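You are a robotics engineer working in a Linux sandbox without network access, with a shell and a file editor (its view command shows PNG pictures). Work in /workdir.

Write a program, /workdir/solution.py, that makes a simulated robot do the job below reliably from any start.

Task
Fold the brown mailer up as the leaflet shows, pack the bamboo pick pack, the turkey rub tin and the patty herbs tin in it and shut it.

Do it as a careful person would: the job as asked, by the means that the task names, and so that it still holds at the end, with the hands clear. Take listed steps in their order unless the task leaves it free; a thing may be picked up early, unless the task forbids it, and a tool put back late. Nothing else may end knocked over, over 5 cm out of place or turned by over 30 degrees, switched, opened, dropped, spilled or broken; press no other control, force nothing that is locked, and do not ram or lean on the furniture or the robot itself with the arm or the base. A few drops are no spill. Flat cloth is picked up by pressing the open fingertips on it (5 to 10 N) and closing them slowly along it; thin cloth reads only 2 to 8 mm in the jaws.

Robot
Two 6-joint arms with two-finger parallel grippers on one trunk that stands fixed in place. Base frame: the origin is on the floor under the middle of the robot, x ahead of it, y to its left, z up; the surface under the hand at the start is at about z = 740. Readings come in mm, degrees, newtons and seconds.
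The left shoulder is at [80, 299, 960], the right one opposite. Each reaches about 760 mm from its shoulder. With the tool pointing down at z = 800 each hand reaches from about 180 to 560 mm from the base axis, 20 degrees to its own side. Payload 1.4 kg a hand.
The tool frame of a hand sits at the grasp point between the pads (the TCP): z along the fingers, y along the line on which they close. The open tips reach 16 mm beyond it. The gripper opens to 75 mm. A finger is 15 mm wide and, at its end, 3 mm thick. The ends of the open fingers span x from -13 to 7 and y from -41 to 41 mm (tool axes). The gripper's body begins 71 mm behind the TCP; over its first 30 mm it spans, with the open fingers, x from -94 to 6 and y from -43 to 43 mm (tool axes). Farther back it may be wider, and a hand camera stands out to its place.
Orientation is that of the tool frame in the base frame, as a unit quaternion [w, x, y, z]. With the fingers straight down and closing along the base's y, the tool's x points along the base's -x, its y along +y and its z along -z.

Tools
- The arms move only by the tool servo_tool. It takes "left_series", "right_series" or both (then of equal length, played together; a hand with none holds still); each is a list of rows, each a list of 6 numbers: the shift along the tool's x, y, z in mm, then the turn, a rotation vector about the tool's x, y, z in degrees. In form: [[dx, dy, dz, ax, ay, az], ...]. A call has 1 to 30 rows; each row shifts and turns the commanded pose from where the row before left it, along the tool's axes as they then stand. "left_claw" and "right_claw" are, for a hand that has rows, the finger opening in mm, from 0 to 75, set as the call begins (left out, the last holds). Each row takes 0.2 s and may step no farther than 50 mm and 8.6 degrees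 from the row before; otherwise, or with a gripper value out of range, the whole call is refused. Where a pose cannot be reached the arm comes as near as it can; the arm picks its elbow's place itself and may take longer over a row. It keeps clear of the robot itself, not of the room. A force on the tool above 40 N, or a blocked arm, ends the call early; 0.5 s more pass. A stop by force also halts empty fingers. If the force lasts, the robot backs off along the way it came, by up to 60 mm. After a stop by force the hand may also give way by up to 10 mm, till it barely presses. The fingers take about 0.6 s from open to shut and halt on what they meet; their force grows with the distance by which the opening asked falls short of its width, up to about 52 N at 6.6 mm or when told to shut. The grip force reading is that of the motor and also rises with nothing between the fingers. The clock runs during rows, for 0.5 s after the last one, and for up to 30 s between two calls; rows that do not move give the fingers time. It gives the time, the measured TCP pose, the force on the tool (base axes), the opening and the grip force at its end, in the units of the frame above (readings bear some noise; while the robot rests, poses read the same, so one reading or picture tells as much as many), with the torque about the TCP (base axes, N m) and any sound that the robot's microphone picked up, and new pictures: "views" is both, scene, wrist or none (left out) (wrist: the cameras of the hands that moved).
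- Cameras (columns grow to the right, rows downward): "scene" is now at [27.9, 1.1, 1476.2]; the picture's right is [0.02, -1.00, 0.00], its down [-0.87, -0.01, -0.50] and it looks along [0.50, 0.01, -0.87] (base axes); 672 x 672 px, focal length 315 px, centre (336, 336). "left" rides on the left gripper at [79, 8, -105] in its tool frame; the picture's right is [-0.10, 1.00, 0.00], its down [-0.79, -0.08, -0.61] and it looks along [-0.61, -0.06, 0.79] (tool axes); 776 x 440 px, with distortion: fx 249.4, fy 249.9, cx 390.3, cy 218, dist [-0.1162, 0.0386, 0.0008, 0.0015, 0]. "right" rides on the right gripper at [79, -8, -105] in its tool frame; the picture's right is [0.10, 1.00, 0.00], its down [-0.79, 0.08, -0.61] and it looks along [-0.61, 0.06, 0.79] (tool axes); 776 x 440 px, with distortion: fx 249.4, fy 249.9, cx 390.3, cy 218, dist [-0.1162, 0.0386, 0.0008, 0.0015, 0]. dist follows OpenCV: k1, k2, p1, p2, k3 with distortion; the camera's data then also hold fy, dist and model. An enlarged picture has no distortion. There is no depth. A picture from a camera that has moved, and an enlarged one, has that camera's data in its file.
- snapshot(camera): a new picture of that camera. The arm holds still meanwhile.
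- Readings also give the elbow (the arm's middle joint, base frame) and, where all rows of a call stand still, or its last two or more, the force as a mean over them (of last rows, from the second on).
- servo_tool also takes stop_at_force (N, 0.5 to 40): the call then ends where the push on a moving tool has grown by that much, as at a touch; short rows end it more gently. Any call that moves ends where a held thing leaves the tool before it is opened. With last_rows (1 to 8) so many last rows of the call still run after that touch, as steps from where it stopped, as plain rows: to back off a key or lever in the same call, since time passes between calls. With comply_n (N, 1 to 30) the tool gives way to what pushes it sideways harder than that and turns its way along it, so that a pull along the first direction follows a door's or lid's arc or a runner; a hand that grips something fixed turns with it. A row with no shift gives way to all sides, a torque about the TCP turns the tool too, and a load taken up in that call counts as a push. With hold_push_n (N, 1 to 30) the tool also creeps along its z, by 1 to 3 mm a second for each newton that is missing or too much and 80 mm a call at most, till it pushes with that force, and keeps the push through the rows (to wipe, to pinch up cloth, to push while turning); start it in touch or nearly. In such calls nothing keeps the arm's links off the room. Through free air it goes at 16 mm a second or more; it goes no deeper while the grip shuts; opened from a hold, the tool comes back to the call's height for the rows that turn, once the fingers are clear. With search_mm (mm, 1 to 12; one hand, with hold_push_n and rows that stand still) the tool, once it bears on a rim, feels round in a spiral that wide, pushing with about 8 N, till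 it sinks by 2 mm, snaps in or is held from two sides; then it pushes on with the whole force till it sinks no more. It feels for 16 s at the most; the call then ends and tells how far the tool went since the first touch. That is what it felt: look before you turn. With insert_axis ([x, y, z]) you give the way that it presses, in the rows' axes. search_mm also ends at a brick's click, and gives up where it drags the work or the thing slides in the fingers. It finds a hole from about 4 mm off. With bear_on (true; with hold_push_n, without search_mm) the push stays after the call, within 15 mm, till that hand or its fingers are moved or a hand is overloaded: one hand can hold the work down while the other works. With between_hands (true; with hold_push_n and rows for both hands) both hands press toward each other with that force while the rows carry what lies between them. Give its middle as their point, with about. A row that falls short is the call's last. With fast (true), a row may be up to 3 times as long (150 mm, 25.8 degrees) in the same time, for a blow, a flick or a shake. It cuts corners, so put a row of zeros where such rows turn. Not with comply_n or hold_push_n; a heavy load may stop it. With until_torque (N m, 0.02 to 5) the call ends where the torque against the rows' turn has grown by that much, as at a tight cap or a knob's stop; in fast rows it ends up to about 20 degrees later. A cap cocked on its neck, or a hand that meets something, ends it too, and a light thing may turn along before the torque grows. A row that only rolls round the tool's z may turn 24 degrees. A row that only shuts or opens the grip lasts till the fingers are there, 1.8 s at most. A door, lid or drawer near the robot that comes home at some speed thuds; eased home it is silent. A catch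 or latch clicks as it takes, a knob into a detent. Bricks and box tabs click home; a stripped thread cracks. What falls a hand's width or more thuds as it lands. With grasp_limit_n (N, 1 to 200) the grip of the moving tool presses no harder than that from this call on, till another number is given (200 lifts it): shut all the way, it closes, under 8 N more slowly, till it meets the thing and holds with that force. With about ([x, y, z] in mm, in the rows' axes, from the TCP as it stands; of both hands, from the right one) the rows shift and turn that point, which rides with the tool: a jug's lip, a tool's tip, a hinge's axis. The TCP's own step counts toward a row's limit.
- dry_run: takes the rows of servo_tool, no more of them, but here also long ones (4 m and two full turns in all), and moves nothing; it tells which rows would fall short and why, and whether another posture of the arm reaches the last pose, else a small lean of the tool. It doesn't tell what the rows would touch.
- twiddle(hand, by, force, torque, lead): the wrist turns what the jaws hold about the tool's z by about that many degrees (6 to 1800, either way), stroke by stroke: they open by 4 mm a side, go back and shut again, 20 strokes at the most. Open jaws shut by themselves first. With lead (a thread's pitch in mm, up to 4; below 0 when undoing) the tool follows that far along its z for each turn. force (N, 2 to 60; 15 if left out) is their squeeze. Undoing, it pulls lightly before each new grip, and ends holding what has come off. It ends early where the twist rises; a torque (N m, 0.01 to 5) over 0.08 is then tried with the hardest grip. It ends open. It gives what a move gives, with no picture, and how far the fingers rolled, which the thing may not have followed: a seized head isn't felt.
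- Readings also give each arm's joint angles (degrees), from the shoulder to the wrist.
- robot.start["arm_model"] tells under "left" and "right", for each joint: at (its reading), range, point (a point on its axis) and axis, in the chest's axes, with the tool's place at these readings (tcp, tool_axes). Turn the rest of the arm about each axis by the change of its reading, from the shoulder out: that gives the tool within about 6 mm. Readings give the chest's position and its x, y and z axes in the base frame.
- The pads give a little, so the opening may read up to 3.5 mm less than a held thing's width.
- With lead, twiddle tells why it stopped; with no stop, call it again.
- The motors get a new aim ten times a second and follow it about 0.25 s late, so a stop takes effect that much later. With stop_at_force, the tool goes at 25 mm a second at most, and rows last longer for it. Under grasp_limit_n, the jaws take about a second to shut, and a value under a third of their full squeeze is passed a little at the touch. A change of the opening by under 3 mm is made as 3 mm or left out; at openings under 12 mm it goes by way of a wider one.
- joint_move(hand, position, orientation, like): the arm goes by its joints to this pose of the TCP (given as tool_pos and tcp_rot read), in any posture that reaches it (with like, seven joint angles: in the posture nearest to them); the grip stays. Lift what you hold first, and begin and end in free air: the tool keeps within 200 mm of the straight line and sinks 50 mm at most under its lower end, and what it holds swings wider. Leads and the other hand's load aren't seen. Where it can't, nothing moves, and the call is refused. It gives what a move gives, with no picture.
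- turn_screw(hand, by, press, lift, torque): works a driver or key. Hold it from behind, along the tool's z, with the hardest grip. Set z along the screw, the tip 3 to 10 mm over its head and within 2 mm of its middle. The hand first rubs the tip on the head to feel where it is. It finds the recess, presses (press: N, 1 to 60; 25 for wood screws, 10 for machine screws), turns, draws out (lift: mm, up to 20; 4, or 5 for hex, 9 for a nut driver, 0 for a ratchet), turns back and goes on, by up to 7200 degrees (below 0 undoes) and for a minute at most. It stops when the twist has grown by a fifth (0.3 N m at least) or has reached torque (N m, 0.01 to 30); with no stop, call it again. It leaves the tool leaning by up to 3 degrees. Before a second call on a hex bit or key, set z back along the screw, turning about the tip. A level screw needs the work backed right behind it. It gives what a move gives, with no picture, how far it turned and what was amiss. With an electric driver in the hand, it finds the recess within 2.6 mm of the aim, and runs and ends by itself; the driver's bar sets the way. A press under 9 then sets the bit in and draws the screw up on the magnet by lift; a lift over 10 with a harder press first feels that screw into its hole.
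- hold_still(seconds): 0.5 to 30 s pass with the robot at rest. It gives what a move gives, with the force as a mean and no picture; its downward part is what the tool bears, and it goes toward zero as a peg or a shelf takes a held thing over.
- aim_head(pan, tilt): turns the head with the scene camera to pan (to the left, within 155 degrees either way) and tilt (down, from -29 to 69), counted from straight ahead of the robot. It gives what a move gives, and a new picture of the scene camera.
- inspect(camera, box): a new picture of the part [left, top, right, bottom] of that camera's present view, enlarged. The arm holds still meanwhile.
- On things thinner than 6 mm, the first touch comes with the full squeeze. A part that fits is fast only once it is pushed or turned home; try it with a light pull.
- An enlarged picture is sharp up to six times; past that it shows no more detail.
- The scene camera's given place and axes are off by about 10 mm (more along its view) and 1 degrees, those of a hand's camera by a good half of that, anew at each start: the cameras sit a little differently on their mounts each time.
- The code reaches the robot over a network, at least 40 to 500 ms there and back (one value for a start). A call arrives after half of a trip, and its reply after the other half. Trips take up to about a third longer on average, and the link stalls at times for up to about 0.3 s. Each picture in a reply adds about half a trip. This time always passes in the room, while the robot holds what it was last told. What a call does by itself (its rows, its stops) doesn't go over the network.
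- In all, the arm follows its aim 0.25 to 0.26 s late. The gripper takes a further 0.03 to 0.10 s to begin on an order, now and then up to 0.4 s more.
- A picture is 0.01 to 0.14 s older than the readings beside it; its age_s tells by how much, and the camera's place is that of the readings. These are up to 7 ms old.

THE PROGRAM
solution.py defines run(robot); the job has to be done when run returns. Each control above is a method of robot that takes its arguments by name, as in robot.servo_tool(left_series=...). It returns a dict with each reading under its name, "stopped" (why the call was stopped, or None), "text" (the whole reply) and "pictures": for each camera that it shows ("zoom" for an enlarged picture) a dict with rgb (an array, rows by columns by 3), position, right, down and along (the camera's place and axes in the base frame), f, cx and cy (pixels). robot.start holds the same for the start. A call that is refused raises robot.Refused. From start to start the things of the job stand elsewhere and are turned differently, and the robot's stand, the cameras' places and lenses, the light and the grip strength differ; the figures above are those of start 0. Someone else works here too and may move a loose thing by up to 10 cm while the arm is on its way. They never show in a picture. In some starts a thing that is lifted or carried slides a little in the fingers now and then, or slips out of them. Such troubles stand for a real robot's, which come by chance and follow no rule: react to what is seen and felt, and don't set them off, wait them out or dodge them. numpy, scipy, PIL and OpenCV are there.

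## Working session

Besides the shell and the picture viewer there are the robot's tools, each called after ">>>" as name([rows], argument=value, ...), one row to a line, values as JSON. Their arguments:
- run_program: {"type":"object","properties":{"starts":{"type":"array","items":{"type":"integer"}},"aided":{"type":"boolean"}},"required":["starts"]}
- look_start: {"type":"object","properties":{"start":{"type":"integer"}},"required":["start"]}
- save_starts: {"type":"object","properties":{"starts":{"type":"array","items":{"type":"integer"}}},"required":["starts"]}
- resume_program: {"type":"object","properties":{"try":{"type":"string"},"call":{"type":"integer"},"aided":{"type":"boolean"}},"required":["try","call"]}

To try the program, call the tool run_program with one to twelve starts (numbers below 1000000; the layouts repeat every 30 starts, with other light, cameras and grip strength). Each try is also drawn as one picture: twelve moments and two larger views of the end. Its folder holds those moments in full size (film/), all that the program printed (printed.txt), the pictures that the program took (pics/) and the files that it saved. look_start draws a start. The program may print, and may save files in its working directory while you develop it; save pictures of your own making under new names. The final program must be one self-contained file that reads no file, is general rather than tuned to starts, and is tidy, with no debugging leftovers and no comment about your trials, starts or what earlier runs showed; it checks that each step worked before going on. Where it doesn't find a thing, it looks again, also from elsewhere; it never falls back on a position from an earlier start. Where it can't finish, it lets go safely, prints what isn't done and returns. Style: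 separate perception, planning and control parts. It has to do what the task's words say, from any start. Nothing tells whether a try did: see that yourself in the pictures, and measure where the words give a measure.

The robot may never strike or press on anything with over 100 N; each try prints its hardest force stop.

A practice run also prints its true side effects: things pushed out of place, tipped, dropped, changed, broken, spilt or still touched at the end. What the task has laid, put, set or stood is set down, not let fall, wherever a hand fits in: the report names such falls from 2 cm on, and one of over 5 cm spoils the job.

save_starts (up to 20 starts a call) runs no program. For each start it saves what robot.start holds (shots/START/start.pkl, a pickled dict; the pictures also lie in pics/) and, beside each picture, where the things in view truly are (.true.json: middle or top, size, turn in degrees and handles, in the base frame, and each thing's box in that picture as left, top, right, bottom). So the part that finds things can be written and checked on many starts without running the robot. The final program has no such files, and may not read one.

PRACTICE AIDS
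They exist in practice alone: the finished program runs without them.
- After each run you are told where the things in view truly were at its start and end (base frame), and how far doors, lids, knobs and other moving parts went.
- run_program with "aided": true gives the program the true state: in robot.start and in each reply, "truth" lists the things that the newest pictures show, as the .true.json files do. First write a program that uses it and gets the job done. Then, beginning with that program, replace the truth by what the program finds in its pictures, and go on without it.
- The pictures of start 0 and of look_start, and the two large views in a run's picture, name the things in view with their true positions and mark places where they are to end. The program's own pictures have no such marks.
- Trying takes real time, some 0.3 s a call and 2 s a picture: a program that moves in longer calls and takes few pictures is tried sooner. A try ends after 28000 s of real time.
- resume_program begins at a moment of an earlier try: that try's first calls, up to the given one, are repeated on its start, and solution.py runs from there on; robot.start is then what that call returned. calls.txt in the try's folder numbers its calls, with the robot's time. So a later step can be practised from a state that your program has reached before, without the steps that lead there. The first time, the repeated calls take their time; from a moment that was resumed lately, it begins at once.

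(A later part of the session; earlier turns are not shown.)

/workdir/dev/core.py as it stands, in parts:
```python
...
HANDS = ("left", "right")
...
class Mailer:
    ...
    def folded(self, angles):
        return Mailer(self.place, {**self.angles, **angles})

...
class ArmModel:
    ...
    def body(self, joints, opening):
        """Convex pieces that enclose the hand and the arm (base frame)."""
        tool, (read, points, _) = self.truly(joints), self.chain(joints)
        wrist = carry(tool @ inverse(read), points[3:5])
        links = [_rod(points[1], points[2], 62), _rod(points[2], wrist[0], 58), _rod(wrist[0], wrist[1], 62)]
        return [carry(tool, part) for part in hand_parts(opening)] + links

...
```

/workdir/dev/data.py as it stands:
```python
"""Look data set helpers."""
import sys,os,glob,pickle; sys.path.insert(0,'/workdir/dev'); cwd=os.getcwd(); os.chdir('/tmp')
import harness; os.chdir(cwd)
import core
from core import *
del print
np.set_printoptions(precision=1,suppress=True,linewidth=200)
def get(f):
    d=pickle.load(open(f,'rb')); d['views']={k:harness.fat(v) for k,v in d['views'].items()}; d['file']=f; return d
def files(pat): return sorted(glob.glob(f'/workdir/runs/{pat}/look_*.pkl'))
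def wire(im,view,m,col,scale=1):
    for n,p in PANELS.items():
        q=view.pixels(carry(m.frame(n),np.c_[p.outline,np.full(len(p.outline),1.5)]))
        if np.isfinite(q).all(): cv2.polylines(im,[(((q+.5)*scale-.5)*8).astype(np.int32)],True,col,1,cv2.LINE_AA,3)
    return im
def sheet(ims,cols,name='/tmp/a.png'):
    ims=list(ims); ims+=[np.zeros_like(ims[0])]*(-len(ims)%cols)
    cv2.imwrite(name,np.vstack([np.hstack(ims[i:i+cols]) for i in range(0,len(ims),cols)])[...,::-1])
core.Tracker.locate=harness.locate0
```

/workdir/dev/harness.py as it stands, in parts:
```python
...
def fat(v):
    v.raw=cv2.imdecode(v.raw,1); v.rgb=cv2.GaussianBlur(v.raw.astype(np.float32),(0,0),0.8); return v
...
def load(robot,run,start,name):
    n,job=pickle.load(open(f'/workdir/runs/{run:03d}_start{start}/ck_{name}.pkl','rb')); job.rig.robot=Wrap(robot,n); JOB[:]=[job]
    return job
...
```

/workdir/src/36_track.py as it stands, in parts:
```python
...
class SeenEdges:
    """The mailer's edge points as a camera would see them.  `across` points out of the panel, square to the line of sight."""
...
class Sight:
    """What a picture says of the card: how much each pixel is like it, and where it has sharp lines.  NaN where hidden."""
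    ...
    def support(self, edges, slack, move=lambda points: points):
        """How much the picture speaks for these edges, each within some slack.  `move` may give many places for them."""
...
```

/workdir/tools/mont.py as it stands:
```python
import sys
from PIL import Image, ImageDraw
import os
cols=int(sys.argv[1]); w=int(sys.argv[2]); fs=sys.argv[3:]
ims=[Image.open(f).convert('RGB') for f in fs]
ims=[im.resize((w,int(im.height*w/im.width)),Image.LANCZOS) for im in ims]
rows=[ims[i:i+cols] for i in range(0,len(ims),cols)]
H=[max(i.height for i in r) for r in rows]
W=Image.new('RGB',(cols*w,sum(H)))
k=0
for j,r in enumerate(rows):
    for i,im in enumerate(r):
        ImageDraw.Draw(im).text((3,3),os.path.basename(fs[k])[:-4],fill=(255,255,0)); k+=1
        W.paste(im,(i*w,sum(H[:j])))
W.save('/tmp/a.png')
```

```bash
cd /workdir && sed -n '12,$p' runs/072_start43/log.txt | sed 's/BAM.*TUR/TUR/; s/ PAT([^)]*)//; s/fold_lid_down>//; s/ real=.*//' | cut -c1-150
```

```text
448 hold_lid:2445  r<1,2,-0|-1,0,-5|2.1> [437,-7,-90] TUR(38,-14,13) L-13 B89 F90 w-2
449 hold_lid>turn_lid:2454  r<1,-4,-2|-3,3,-6|2.1> [437,-8,-90] TUR(38,-15,13) w+-3 L42 B91 F90 w--4
452 LOOK hold_lid>turn_lid:2456 [430.4 -13.6] -91.0  F91 B92 L43 T-4 | off 4 a0.62 ERR r+-6 i++5 r--4 t=661
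  TRUE [429.  -13.4] -91.1 tilt -0 w+-3 L42 w--5 
456 crease_tuck>stand_by:1853  l<0,-1,0|0,0,-0|62.2> [437,-8,-90] TUR(38,-15,13) w+-3 L42 B91 F90 w--5
457 push>push_through:1931  l<1,-1,-1|-1,-0,0|0.0> 
458 push>push_through:1932  l<2,-0,-3|-1,0,1|0.0> r<1,-4,-2|-3,3,-6|2.1> 
459 push>push_through:1934  l<-2,7,3|0,3,-4|0.0> r<-1,-6,-0|-2,-2,-3|2.1> [436,-8,-90] TUR(38,-14,13) w+-4 T103 L43 F90 B91 w--6
  TRUE [428.7 -13.3] -91.0 tilt -0 w+-4 T103 L43 w--6 [ 38.7 265.5   0.4]
463 crease_tuck:2465  l<3,0,2|-0,-0,0|0.0> r<1,-5,-2|-3,2,-7|2.1> [436,-8,-90] TUR(38,-14,13) w+-4 T54 L43 B91 F90 w--6
464 crease_tuck>stand_by:1853  l<-2,2,0|0,-0,-0|0.0> [436,-8,-90] TUR(38,-14,13) w+-4 L43 T54 B91 F90 w--6
465 turn_lid:2454  r<2,2,0|-1,-0,-6|2.1> [436,-7,-91 t3] TUR(38,-12,16) L13 T54 B90 F90 w--3
468 LOOK turn_lid:2456 [431.6 -12.5] -91.1  F93 B89 L11 T51 | off 2 a0.83 ERR r+-6 i++5 r--4 [ 3.  -0.1 -2.5  0.4 -2.2  0.3] t=681
  TRUE [428.6 -12.4] -91.4 tilt 2 L13 T54 w--3 
472 fold_wing:2475  l<-1,-0,-0|0,0,-0|75.0> [436,-7,-91 t2] TUR(38,-13,16) L12 w--3 T54 B90 F90
473 fold_wing:2476  l<2,0,-1|-1,-0,0|75.0> r<2,2,0|-1,-0,-6|2.1> [436,-7,-91 t2] TUR(38,-13,16) w--3 L12 T54 B90
474 fold_wing:2477  l<3,4,4|1,1,-0|75.0> r<-1,-1,0|-4,-1,-6|2.1> [438,-7,-90] TUR(38,-14,13) w-145 L10 T54 B90
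475 fold_wing:2479  l<4,-5,-1|0,-0,0|45.0> r<1,2,1|-2,0,-6|2.1> [439,-6,-91] TUR(38,-13,14) w-135 L11 T54
476 fold_wing:2481  l<4,-4,-0|0,-0,0|15.3> r<-0,0,1|-2,0,-6|2.1> [437,-7,-90] TUR(38,-13,13) w-158 L10 T54 B90
477 fold_wing:2482  l<1,-2,-0|-0,0,0|15.3> r<2,2,0|-1,0,-6|2.1> 
480 LOOK fold_wing:2484 [430.9 -12. ] -90.5  F91 B90 L10 T52 w-160 | off 2 a0.82 ERR r--4 r+-6 i++5 t=695
  TRUE [429.7 -12.4] -90.6 tilt -0 w-158 L10 T54 
484 let_go:1860  l<0,-0,-1|-0,-0,0|15.3> r<2,2,0|-1,0,-6|2.1> 
485 let_go:1862  l<-1,-2,-1|1,1,0|27.3> r<2,2,0|-1,0,-6|2.1> [438,-6,-90] TUR(39,-14,13) w-145 L10 T54
486 let_go:1865  l<0,1,-1|-1,-1,0|27.3> r<3,2,0|-1,0,-6|2.1> [438,-6,-90] TUR(38,-14,13) w-92 L10 T54 B90
487 hold_lid>stand_by:1853  l<2,-0,-1|-1,-0,1|27.3> [438,-6,-90] TUR(38,-14,13) L10 T54 B90 F90 w-92
488 hold_lid:2440  l<0,-1,-1|-0,-0,-0|36.3> [438,-6,-90] TUR(38,-14,13) L10 T54 B90 w-92 F90
491 LOOK hold_lid:2442 [431.2 -12.1] -90.8  F91 B90 L10 T52 w+-5 w-88 | off 1 a0.76 ERR w+-4 r+-6 i++5 r--4 t=708
  TRUE [430.2 -12. ] -90.9 tilt -0 L10 T54 w-92 
495 hold_lid:2443  l<1,0,1|-0,0,0|36.3> r<2,2,0|-1,0,-6|2.1> [438,-6,-90] TUR(38,-14,13) w-92 T54 L10 B90
496 hold_lid>pinch:1922  l<1,0,0|-1,-0,0|1.9> r<2,2,0|-1,0,-6|2.1> [438,-6,-90] TUR(38,-14,13) w-92 T52 L10 B90
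497 hold_lid:2445  l<0,1,-2|-0,-0,-4|1.9> r<-0,2,4|-1,-1,0|2.1> [438,-6,-90] TUR(38,-14,13) w-92 T52 L11 B90
498 hold_lid>let_go:1860  r<1,1,-1|-1,0,-0|2.1> l<0,0,-2|-0,-0,-4|1.9> [438,-7,-90] TUR(38,-14,14) w-92 T51 L12 B90
499 hold_lid>let_go:1862  r<1,1,0|-1,-0,-0|30.1> l<0,-0,-3|-0,-0,-4|1.9> [438,-7,-90 t3] TUR(38,-13,17) w-92 T49 L16 B90
500 hold_lid>let_go:1865  r<2,-1,2|-3,2,-1|30.1> l<0,-1,-4|-0,-0,-4|1.9> [438,-7,-90 t4] TUR(38,-13,18) w-92 T49 L17
501 hold_lid>turn_lid:2454  l<-1,-1,-5|-0,-0,-5|1.9> [439,-7,-90 t8] TUR(38,-13,23) w-92 T46 L22
504 LOOK hold_lid>turn_lid:2456 [439.  -11.6] -91.0  F96 B89 L15 T48 w-88 | off 8 a0.70 ERR r+-6 L-7 r--4 i++5 [ 8.   0.8 -7.8 -0.  -7.4  0.1] t=721
  TRUE [431.  -12.4] -91.1 tilt 8 w-92 T46 L22 
508 fold_wing:2475  r<1,-2,2|-1,1,-1|74.5> [439,-7,-90 t8] TUR(38,-13,23) w-92 T46 L22 F90
509 fold_wing:2476  r<1,-2,1|-1,1,-0|74.5> l<0,-1,-5|-1,-1,-6|1.9> [439,-7,-90 t8] TUR(38,-12,23) w-92 T46 L22
510 fold_wing:2477  r<-0,1,5|-4,2,0|74.7> l<3,-9,-7|2,-2,-5|2.1> [439,-7,-91 t9] TUR(37,-12,24) w+144 w-92 T40 L27 B90
511 fold_wing:2479  r<-2,-5,2|-2,1,-1|44.9> l<2,-6,-7|1,0,-4|1.9> [440,-7,-91 t10] TUR(38,-12,25) w+136 L28 w-92 T40 B90 F90
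512 fold_wing:2481  r<-2,-6,3|-2,1,-1|16.5> l<2,-6,-6|2,0,-4|1.9> [440,-7,-91 t9] TUR(38,-10,23) w+156 L26 w-92 T41 B90 F90
513 fold_wing:2482  r<1,-4,2|-2,2,-1|15.8> l<1,-5,-7|0,1,-4|1.9> [440,-7,-91 t8] TUR(38,-10,23) w+156 L26 w-92 T41 B90 F90
516 LOOK fold_wing:2484 [440.1 -12.7] -91.9  F98 B90 L17 T43 w+178 w-88 | off 3 a0.65 ERR w++22 r+-6 L-8 i++5 r--4 F+8 [ 8.3 -0.  -8.3 -0.1 -7.9  0.2]
  TRUE [431.8 -12.6] -92.0 tilt 8 w+156 L26 w-92 T41 
520 make_way_for_wrist:2493  l<2,-1,-2|-1,-0,-1|1.9> r<2,-5,-1|-2,1,-1|15.6> [476,4,-85] TUR(39,-11,13) w+154 w-92 T42 L19 B89 F90
521 make_way_for_wrist>let_go:1860  l<0,-1,1|-0,0,-0|1.9> r<2,-5,-2|-2,1,-2|15.8> [476,4,-85] TUR(38,-11,13) w+154 w-92 T42 L19 B89 F90
522 make_way_for_wrist>let_go:1862  l<1,-1,-0|-0,0,0|30.0> r<2,-5,-2|-2,1,-2|15.8> [476,4,-85] TUR(38,-11,13) w+154 w-92 T42 L18 B89 F90
523 make_way_for_wrist>let_go:1865  l<0,2,1|-0,0,0|30.0> r<2,-5,-2|-2,1,-2|15.8> [477,4,-85] TUR(38,-12,13) w+154 L18 T42 w-92 B89 F90
524 make_way_for_wrist>stand_by:1853  l<2,-0,-1|-0,0,1|30.0> [477,4,-85] TUR(38,-12,13) w+154 L18 T42 B90 F90 w-92
527 LOOK make_way_for_wrist:2498 [470.5  -2.5] -85.5  F98 B91 L16 T41 w+179 w-87 | off 4 a0.80 ERR w++26 r+-6 i++5 F+8 w--4 r--4 t=746
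  TRUE [469.2  -2.3] -85.8 tilt -0 w+154 L18 T42 w-92 
531 push>push_through:1931  l<1,-3,-1|-1,-0,0|0.0> [477,4,-85] TUR(38,-12,13) w+154 T42 L19 B90 F90 w-92
532 push>push_through:1932  l<0,-2,-2|0,0,0|0.0> r<2,-5,-3|-1,1,-2|15.8> 
533 push>push_through:1934  l<-12,-5,-18|-0,2,-2|0.0> r<6,5,-4|-1,-1,-0|15.9> [496,10,-80] TUR(38,-16,13) w+153 T105 L35 F90 B90 w-92
  TRUE [488.2   3.7] -80.9 tilt -0 w+153 T105 L35 w-92 [ 30.4 270.7   0.4]
537 tuck_in:2507  l<-0,1,2|1,4,-1|0.0> r<6,3,-2|-1,-1,-3|15.9> [495,9,-90] TUR(40,-16,13) w+137 T95 F91 L67 B91 w-92
538 tuck_in:2510  l<-1,1,-0|0,-0,0|0.0> r<6,3,-2|-2,-0,-2|15.9> [495,9,-90] TUR(40,-16,13) w+136 T69 F91 L68 B91 w-92
541 LOOK tuck_in:2511 [488.1   3.2] -91.1  F98 B91 L68 T93 w+178 w-87 | off 28 a0.80 ERR r+-6 w++42 i++5 T+24 F+8 w--4 r--4 t=760
  TRUE [488.1   2.2] -91.2 tilt -0 w+136 T69 L68 w-92 
545 hand_lid_over:2516  l<-1,-2,-1|0,-0,-2|0.0> r<6,5,1|-2,1,1|15.6> [497,12,-89] TUR(41,-17,13) w+137 L69 T58 F91 w-92 B91
546 hand_lid_over>let_go:1860  r<4,-0,-2|-2,1,0|15.6> [496,12,-89] TUR(41,-16,13) w+126 L69 T58 F91 w-92 B91
547 hand_lid_over>let_go:1862  r<4,-1,-2|-2,1,0|18.6> [496,12,-90] TUR(41,-15,13) w+122 L69 T58 F91 w-92 B91
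548 hand_lid_over>let_go:1865  r<2,-3,1|-3,2,-1|18.6> [496,12,-90] TUR(41,-15,13) L69 T58 F91 w+90 w-92 B91
549 hand_lid_over>stand_by:1853  r<2,-2,1|-0,0,-1|18.6> [495,12,-89] TUR(41,-15,13) L70 T58 F91 w-92 w+90 B91
552 LOOK hand_lid_over:2521 [488.4   6. ] -90.2  F98 B92 L68 T92 w+83 w-88 | off 5 a0.69 ERR T+33 F+7 r--4 w+-7 r+-6 t=774
  TRUE [488.1   5.9] -90.3 tilt -0 L70 T58 w-92 w+90 
556 press_lid_home:2527  l<-4,-5,6|1,2,-15|0.0> [490,15,-88] TUR(41,-15,13) L87 T40 F91 w-92 B91 w+90
557 press_lid_home:2529  l<2,1,1|-0,-0,-0|0.0> [490,15,-88] TUR(41,-15,13) T46 L62 F91 w-92 w+90 B91
558 press_lid_home>stand_by:1853  l<-2,-1,-1|0,-0,0|0.0> [489,16,-88] TUR(42,-14,13) w-92 w+90 T46 L51
561 LOOK press_lid_home:2531 [483.6  10. ] -88.4  F95 B93 L90 T87 w+93 w-93 | off 9 a0.82 ERR r--4 r+-6 i++5 T+40 L+39 F+4 t=784
  TRUE [482.2   9.7] -88.7 tilt -0 w-92 w+90 T46 L51 
565 shut>park:1850  l<2,-2,2|-0,-0,-1|0.0> r<0,-2,1|0,-0,-1|18.6> [489,16,-88] TUR(42,-14,13) w-92 w+90 T46
END call 565
```

```bash
cd /workdir
cat tools/looks.py | head -40; cat tools/track_eval.py | head -40; ls runs/072_start43/*.pkl | tr '\n' ' '; f=($(ls runs/072_start43/pics/*.png)); n=${#f[@]}; python3 tools/mont.py 3 520 ${f[@]:$((n-6)):3}
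```

```text
import sys,pickle; sys.path.insert(0,'/workdir/dev')
import os; os.chdir('/tmp')
from harness import *
d=sys.argv[1]; ims=[]
for n in sys.argv[2:]:
    k=pickle.load(open(f'/workdir/runs/{d}/look_{int(n):03d}.pkl','rb')); row=[]
    for c in ('left','right','scene'):
        im=cv2.imdecode(k['views'][c].raw,1)[...,::-1]; row.append(cv2.resize(im,(int(im.shape[1]*360/im.shape[0]),360)))
    ims.append(np.hstack(row))
w=min(i.shape[1] for i in ims); cv2.imwrite('/tmp/a.png',cv2.convertScaleAbs(np.vstack([i[:,:w] for i in ims]),alpha=1.5))
"""usage: track_eval.py runglob [look numbers] ; DRAW=1 draws overlays"""
import sys,time; sys.path.insert(0,'/workdir/dev')
from data import *
from harness import fmt,SHORT
PADS=np.array([[0,0,14],[0,0,-2],[-10,0,4.]])
def fix(m): return Mailer(m.place,m.angles)
def levels(d):
    o={}
    for k,v in d['views'].items():
        pts=carry(d['truth'].place,[(x,y,3) for x in range(-80,81,10) for y in range(-100,270,10)]); o[k]=np.nanpercentile(brownness(v.colours(v.pixels(pts))),60)
    return o
def sights_of(d,lev):
    S=[]
    for k,v in d['views'].items():
        parts=[p for h in HANDS for p in d['arms'][h].body(d['joints'][h],d['openings'][h])[slice(0,3) if h==k else slice(None)]]
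        S.append(Sight(v,lev[k],parts))
    return S
def overlay(s,m):
    im=np.clip(s.view.raw*1.4,0,255).astype(np.uint8); im[np.isnan(s.card)]//=2; im[np.isnan(s.card),2]+=50
    e=SeenEdges(m,s.eye); f,t=s.offsets(e,3); px=s.view.pixels(e.rims)
    for p,a,b,ff,tt in zip(px,e.skyline,e.inner,f,t):
        if (a or b) and np.isfinite(p).all() and np.isfinite(tt) and np.abs(p).max()<2000:
            ok=tt>0 and abs(ff)<2; cv2.circle(im,tuple((p*8).astype(int).tolist()),12,((0,255,0) if ok else (255,0,0)) if a else ((0,255,255) if ok else (255,0,255)),-1,cv2.LINE_AA,3)
    return cv2.resize(im,(int(im.shape[1]*440/im.shape[0]),440),interpolation=cv2.INTER_AREA)
if __name__=='__main__':
  rows=[]; want=[int(a) for a in sys.argv[2:]]
  for run in sorted(glob.glob('/workdir/runs/'+sys.argv[1])):
    fs=sorted(glob.glob(run+'/look_*.pkl')); last=None; seats={}
    for f in fs:
        n=int(f[-7:-4]); d=pickle.load(open(f,'rb')); prior,truth=fix(d['prior']),fix(d['truth'])
        if last is None: lev=d.get('levels') or levels(get(f)); last=prior
        tools={h:d['arms'][h].truly(d['joints'][h]) for h in HANDS}; holds=[]
        for h,p in d['grips'].items():
            if p in PANELS:
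                pts=carry(tools[h],PADS); seat=seats.get((h,p))
                if seat is None: seat=carry(inverse(prior.frame(p)),pts)
                holds.append((p,pts,np.c_[seat[:,:2],[1.5]*3]))
        seats={(h,p):carry(inverse(truth.frame(p)),carry(tools[h],PADS)) for h,p in d['grips'].items() if p in PANELS}
        spreads={c:15 if abs(prior.angles[c]-last.angles[c])>.01 else 3 for c in CREASES}; last=truth
        for s in '+-':
runs/072_start43/ck_12.pkl runs/072_start43/ck_13.pkl runs/072_start43/light.pkl runs/072_start43/look_433.pkl runs/072_start43/look_442.pkl runs/072_start43/look_452.pkl runs/072_start43/look_468.pkl runs/072_start43/look_480.pkl runs/072_start43/look_491.pkl runs/072_start43/look_504.pkl runs/072_start43/look_516.pkl runs/072_start43/look_527.pkl runs/072_start43/look_541.pkl runs/072_start43/look_552.pkl runs/072_start43/look_561.pkl 
```

View /tmp/a.png

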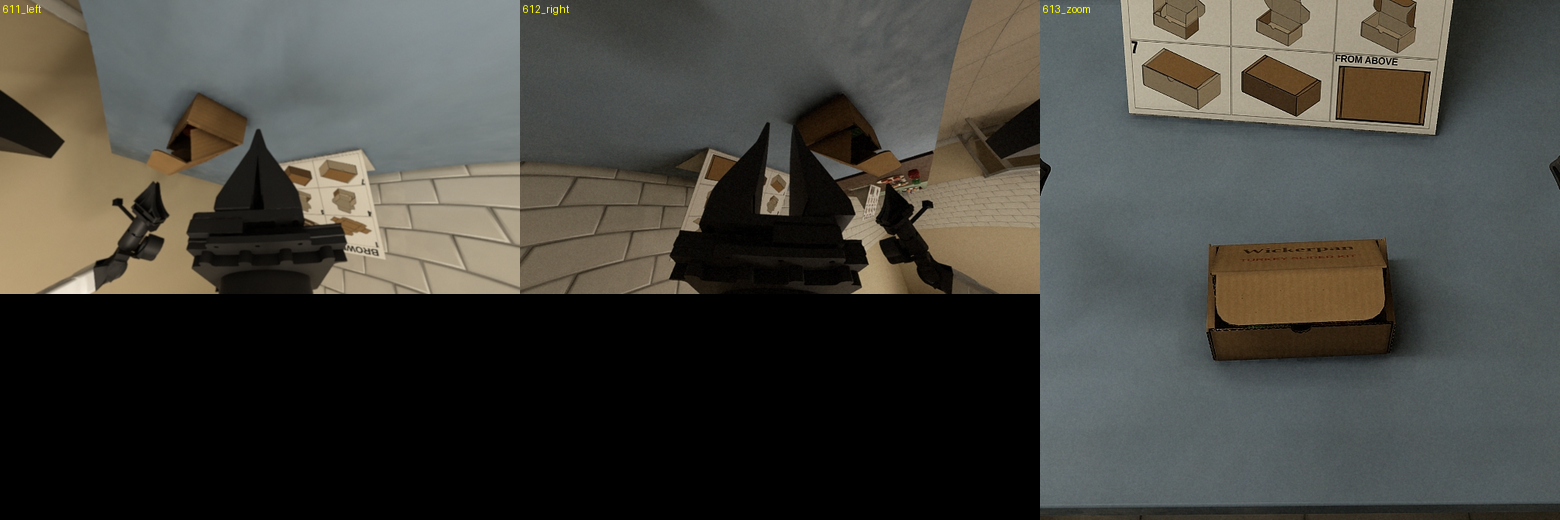

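```bash
cd /workdir && sed -n 1,74p src/36_track.py; cat > /tmp/shutchk.py <<'E'
import sys,glob,pickle,os; sys.path.insert(0,'/workdir/dev'); sys.path.insert(0,'/workdir/tools'); os.chdir('/tmp')
import harness; from harness import *; del print
def sights_of(d):
    return [Sight(fat(v),d['levels'][k],[p for h in HANDS for p in d['arms'][h].body(d['joints'][h],d['openings'][h])[slice(0,3) if h==k else slice(None)]]) for k,v in d['views'].items()]
if __name__=='__main__':
  for run in sorted(glob.glob('/workdir/runs/06[4-7]_*')+glob.glob('/workdir/runs/072_*')):
    for f in sorted(glob.glob(run+'/look_*.pkl'))[-2:]:
        d=pickle.load(open(f,'rb'))
        if 'press_lid' not in d['where']: continue
        S=sights_of(d); t=d['truth']; o=''
        for name,m in (('shut',t.folded({'lid':90,'tuck':90})),('80',t.folded({'lid':80,'tuck':92})),('52/50',t.folded({'lid':52,'tuck':50})),('45/66',t.folded({'lid':45,'tuck':66}))):
            o+=f' {name}:'+','.join(f'{s.support(SeenEdges(m,s.eye),4):.0f}' for s in S)
        print(f[-24:],f"L{t.angles['lid']:.0f} T{t.angles['tuck']:.0f}",o)
E
python3 /tmp/shutchk.py
```

```text
# ======================================================================================
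# Perception: the mailer in any state of folding
#
# The edges of its panels are matched to the pictures of all cameras at once: where card meets
# something else by the change of hue, where card lies before card by the change of light.
# ======================================================================================

class Edges:
    """Points along the cut edges and the creases of all panels, on the flat blank."""

    def __init__(self, spacing=6.0):
        panels, points, normals, cut = [], [], [], []
        for index, (name, panel) in enumerate(PANELS.items()):
            for edge, (a, b) in enumerate(zip(panel.outline, np.roll(panel.outline, -1, 0))):
                along, count = unit([*(b - a), 0]), int(np.linalg.norm(b - a) // spacing)
                on_crease = np.linalg.norm(np.cross(panel.axis, [*(a + b) / 2, CARD / 2] - panel.pivot)) < 0.5
                if edge not in panel.joined or (on_crease and panel.parent):
                    for share in (np.arange(count) + 0.5) / max(count, 1):
                        panels.append(index)
                        points.append([*(a + share * (b - a)), CARD / 2])
                        normals.append([along[1], -along[0], 0])
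                        cut.append(not on_crease)
        self.panels, self.points, self.normals, self.cut = map(np.array, (panels, points, normals, cut))


def hangs_on(name, crease):
    return name is not None and (name == crease or hangs_on(PANELS[name].parent, crease))


def _panel_map():
    """Which panel covers each square millimetre of the blank, counted from 1."""
    cells = np.zeros((500, 500), np.uint8)
    for index, panel in enumerate(PANELS.values()):
        cv2.fillPoly(cells, [np.round(panel.outline + MAP_ORIGIN).astype(np.int32)], index + 1)
    return cells.T


EDGES = Edges()
MAP_ORIGIN = np.array([250, 160])
PANEL_MAP = _panel_map()
MOVED_BY = np.array([[hangs_on(name, crease) for crease in CREASES] for name in PANELS])


def first_hits(frames, eye, points):
    """How far before each point the line of sight first meets a panel: below 0 behind it, minus infinity if it meets none."""
    turns, shifts = frames[:, :3, :3], frames[:, :3, 3]
    origins, rays = (eye - shifts)[:, None] @ turns, (points - eye) @ turns
    shares = (CARD / 2 - origins[..., 2]) / (rays[..., 2] + 1e-9)
    cells = np.clip(origins[..., :2] + shares[..., None] * rays[..., :2] + MAP_ORIGIN + 0.5, 0, 499).astype(int)
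    hit = (PANEL_MAP[cells[..., 0], cells[..., 1]] == np.arange(1, len(frames) + 1)[:, None]) & (shares > 0)
    return (1 - np.where(hit, shares, np.inf).min(0)) * np.linalg.norm(points - eye, axis=1)


class SeenEdges:
    """The mailer's edge points as a camera would see them.  `across` points out of the panel, square to the line of sight."""

    def __init__(self, mailer, eye):
        frames = np.array([mailer.frame(name) for name in PANELS])
        turns = frames[EDGES.panels, :3, :3]
        middles = np.einsum("nij,nj->ni", turns, EDGES.points) + frames[EDGES.panels, :3, 3]
        outward, faces = np.einsum("nij,nj->ni", turns, EDGES.normals), turns[:, :, 2]
        rays = (middles - eye) / np.linalg.norm(middles - eye, axis=1)[:, None]
        across = np.cross(np.cross(faces, outward), rays)
        self.length = np.linalg.norm(across, axis=1) + 1e-9
        self.breadth = np.abs((across * outward).sum(1)) / self.length
        self.across = across * (np.sign((across * outward).sum(1)) / self.length)[:, None]
        self.outward, self.middles = outward, middles
        thickness = CARD / 2 * np.where(EDGES.cut, np.abs((faces * self.across).sum(1)), 1)
        self.rims = middles + thickness[:, None] * self.across
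        visible = first_hits(frames, eye, middles - 2 * outward) < 2
        backdrop = first_hits(frames, eye, self.rims + 2.5 * self.across)
        folds = np.abs([0, *mailer.angles.values()])[EDGES.panels] > 45
        self.skyline = visible & np.isinf(backdrop)
        self.inner = visible & np.isfinite(backdrop) & (backdrop < 2) & (EDGES.cut | folds)Traceback (most recent call last):
  File "/tmp/shutchk.py", line 2, in <module>
    import harness; from harness import *; del print
                                               ^^^^^
NameError: name 'print' is not defined
```

```bash
cd /workdir && cat solution.py | head -30 && ls && ls old old/src_v1 src runs | head -150 && wc -l src/*.py old/solution_v1.py
```

```text
import sys; sys.path.insert(0,'/workdir/dev')
from harness import *
@quiet
def run(robot):
    job=load(robot,67,43,12)
    look1=Job.look
    def look(job,*a,**k): look1(job,*a,**k); peek(job)
    Job.look=look
    pt=Job.push_through
    def push(job,*a,**k): f=pt(job,*a,**k); peek(job,'tuck','left'); return f
    Job.push_through=push
    go(job,12,tries=1)
dev
old
pics
runs
shots
solution.py
src
start0
tools
old:
dev
solution_v1.py
src
src_v1

old/src_v1:
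00_head.py
10_geometry.py
20_mailer.py
21_items.py
22_arm.py
30_camera.py
32_blank.py
34_table.py
36_track.py
40_plan.py
42_table_plan.py
44_folds.py
50_control.py
60_job.py
62_prepare.py
64_fold.py
66_pack.py
68_shut.py
70_run.py

runs:
003_start21
004_start14
005_start14
006_start14
007_start14
008_start14
009_start14
010_start14
011_start14
012_start14
013_start14
014_start14
015_start14
016_start14
017_start14
018_start14
019_start14
019_start21
020_start14
020_start21
021_start14
021_start21
022_start14
023_start14
024_start14
025_start14
026_start14
027_start14
028_start14
029_start14
030_start14
031_start14
032_start14
033_start14
034_start14
035_start14
036_start14
037_start14
038_start14
039_start14
040_start14
041_start14
042_start14
043_start14
044_start14
045_start14
046_start14
047_start14
048_start14
049_start14
050_start14
051_start14
052_start14
053_start14
054_start14
055_start14
056_start14
057_start14
058_start14
059_start14
060_start0
060_start14
060_start16
061_start0
061_start11
061_start2
061_start28
061_start5
061_start8
062_start0
062_start16
062_start2
062_start28
062_start5
062_start9
063_start16
064_start31
064_start33
064_start34
064_start36
064_start37
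064_start40
065_start31
066_start37
067_start38
067_start41
067_start42
067_start43
067_start45
067_start47
068_start48
068_start49
068_start50
068_start51
068_start52
068_start53
069_start54
069_start55
069_start56
069_start57
069_start58
069_start59
070_start43
071_start43
072_start43

src:
00_head.py
10_geometry.py
20_mailer.py
21_items.py
22_arm.py
30_camera.py
32_blank.py
34_table.py
36_track.py
40_plan.py
42_table_plan.py
44_folds.py
50_control.py
60_job.py
62_prepare.py
    21 src/00_head.py
   117 src/10_geometry.py
   116 src/20_mailer.py
    27 src/21_items.py
   139 src/22_arm.py
   112 src/30_camera.py
   185 src/32_blank.py
    63 src/34_table.py
   245 src/36_track.py
   108 src/40_plan.py
   171 src/42_table_plan.py
   226 src/44_folds.py
   221 src/50_control.py
   186 src/60_job.py
    75 src/62_prepare.py
   286 src/64_fold.py
   125 src/66_pack.py
   153 src/68_shut.py
    51 src/70_run.py
  2584 old/solution_v1.py
  5211 total
```

```bash
cd /workdir; cat /tmp/shutchk.py
```

```text
import sys,glob,pickle,os; sys.path.insert(0,'/workdir/dev'); sys.path.insert(0,'/workdir/tools'); os.chdir('/tmp')
import harness; from harness import *; del print
def sights_of(d):
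    return [Sight(fat(v),d['levels'][k],[p for h in HANDS for p in d['arms'][h].body(d['joints'][h],d['openings'][h])[slice(0,3) if h==k else slice(None)]]) for k,v in d['views'].items()]
if __name__=='__main__':
  for run in sorted(glob.glob('/workdir/runs/06[4-7]_*')+glob.glob('/workdir/runs/072_*')):
    for f in sorted(glob.glob(run+'/look_*.pkl'))[-2:]:
        d=pickle.load(open(f,'rb'))
        if 'press_lid' not in d['where']: continue
        S=sights_of(d); t=d['truth']; o=''
        for name,m in (('shut',t.folded({'lid':90,'tuck':90})),('80',t.folded({'lid':80,'tuck':92})),('52/50',t.folded({'lid':52,'tuck':50})),('45/66',t.folded({'lid':45,'tuck':66}))):
            o+=f' {name}:'+','.join(f'{s.support(SeenEdges(m,s.eye),4):.0f}' for s in S)
        print(f[-24:],f"L{t.angles['lid']:.0f} T{t.angles['tuck']:.0f}",o)
```

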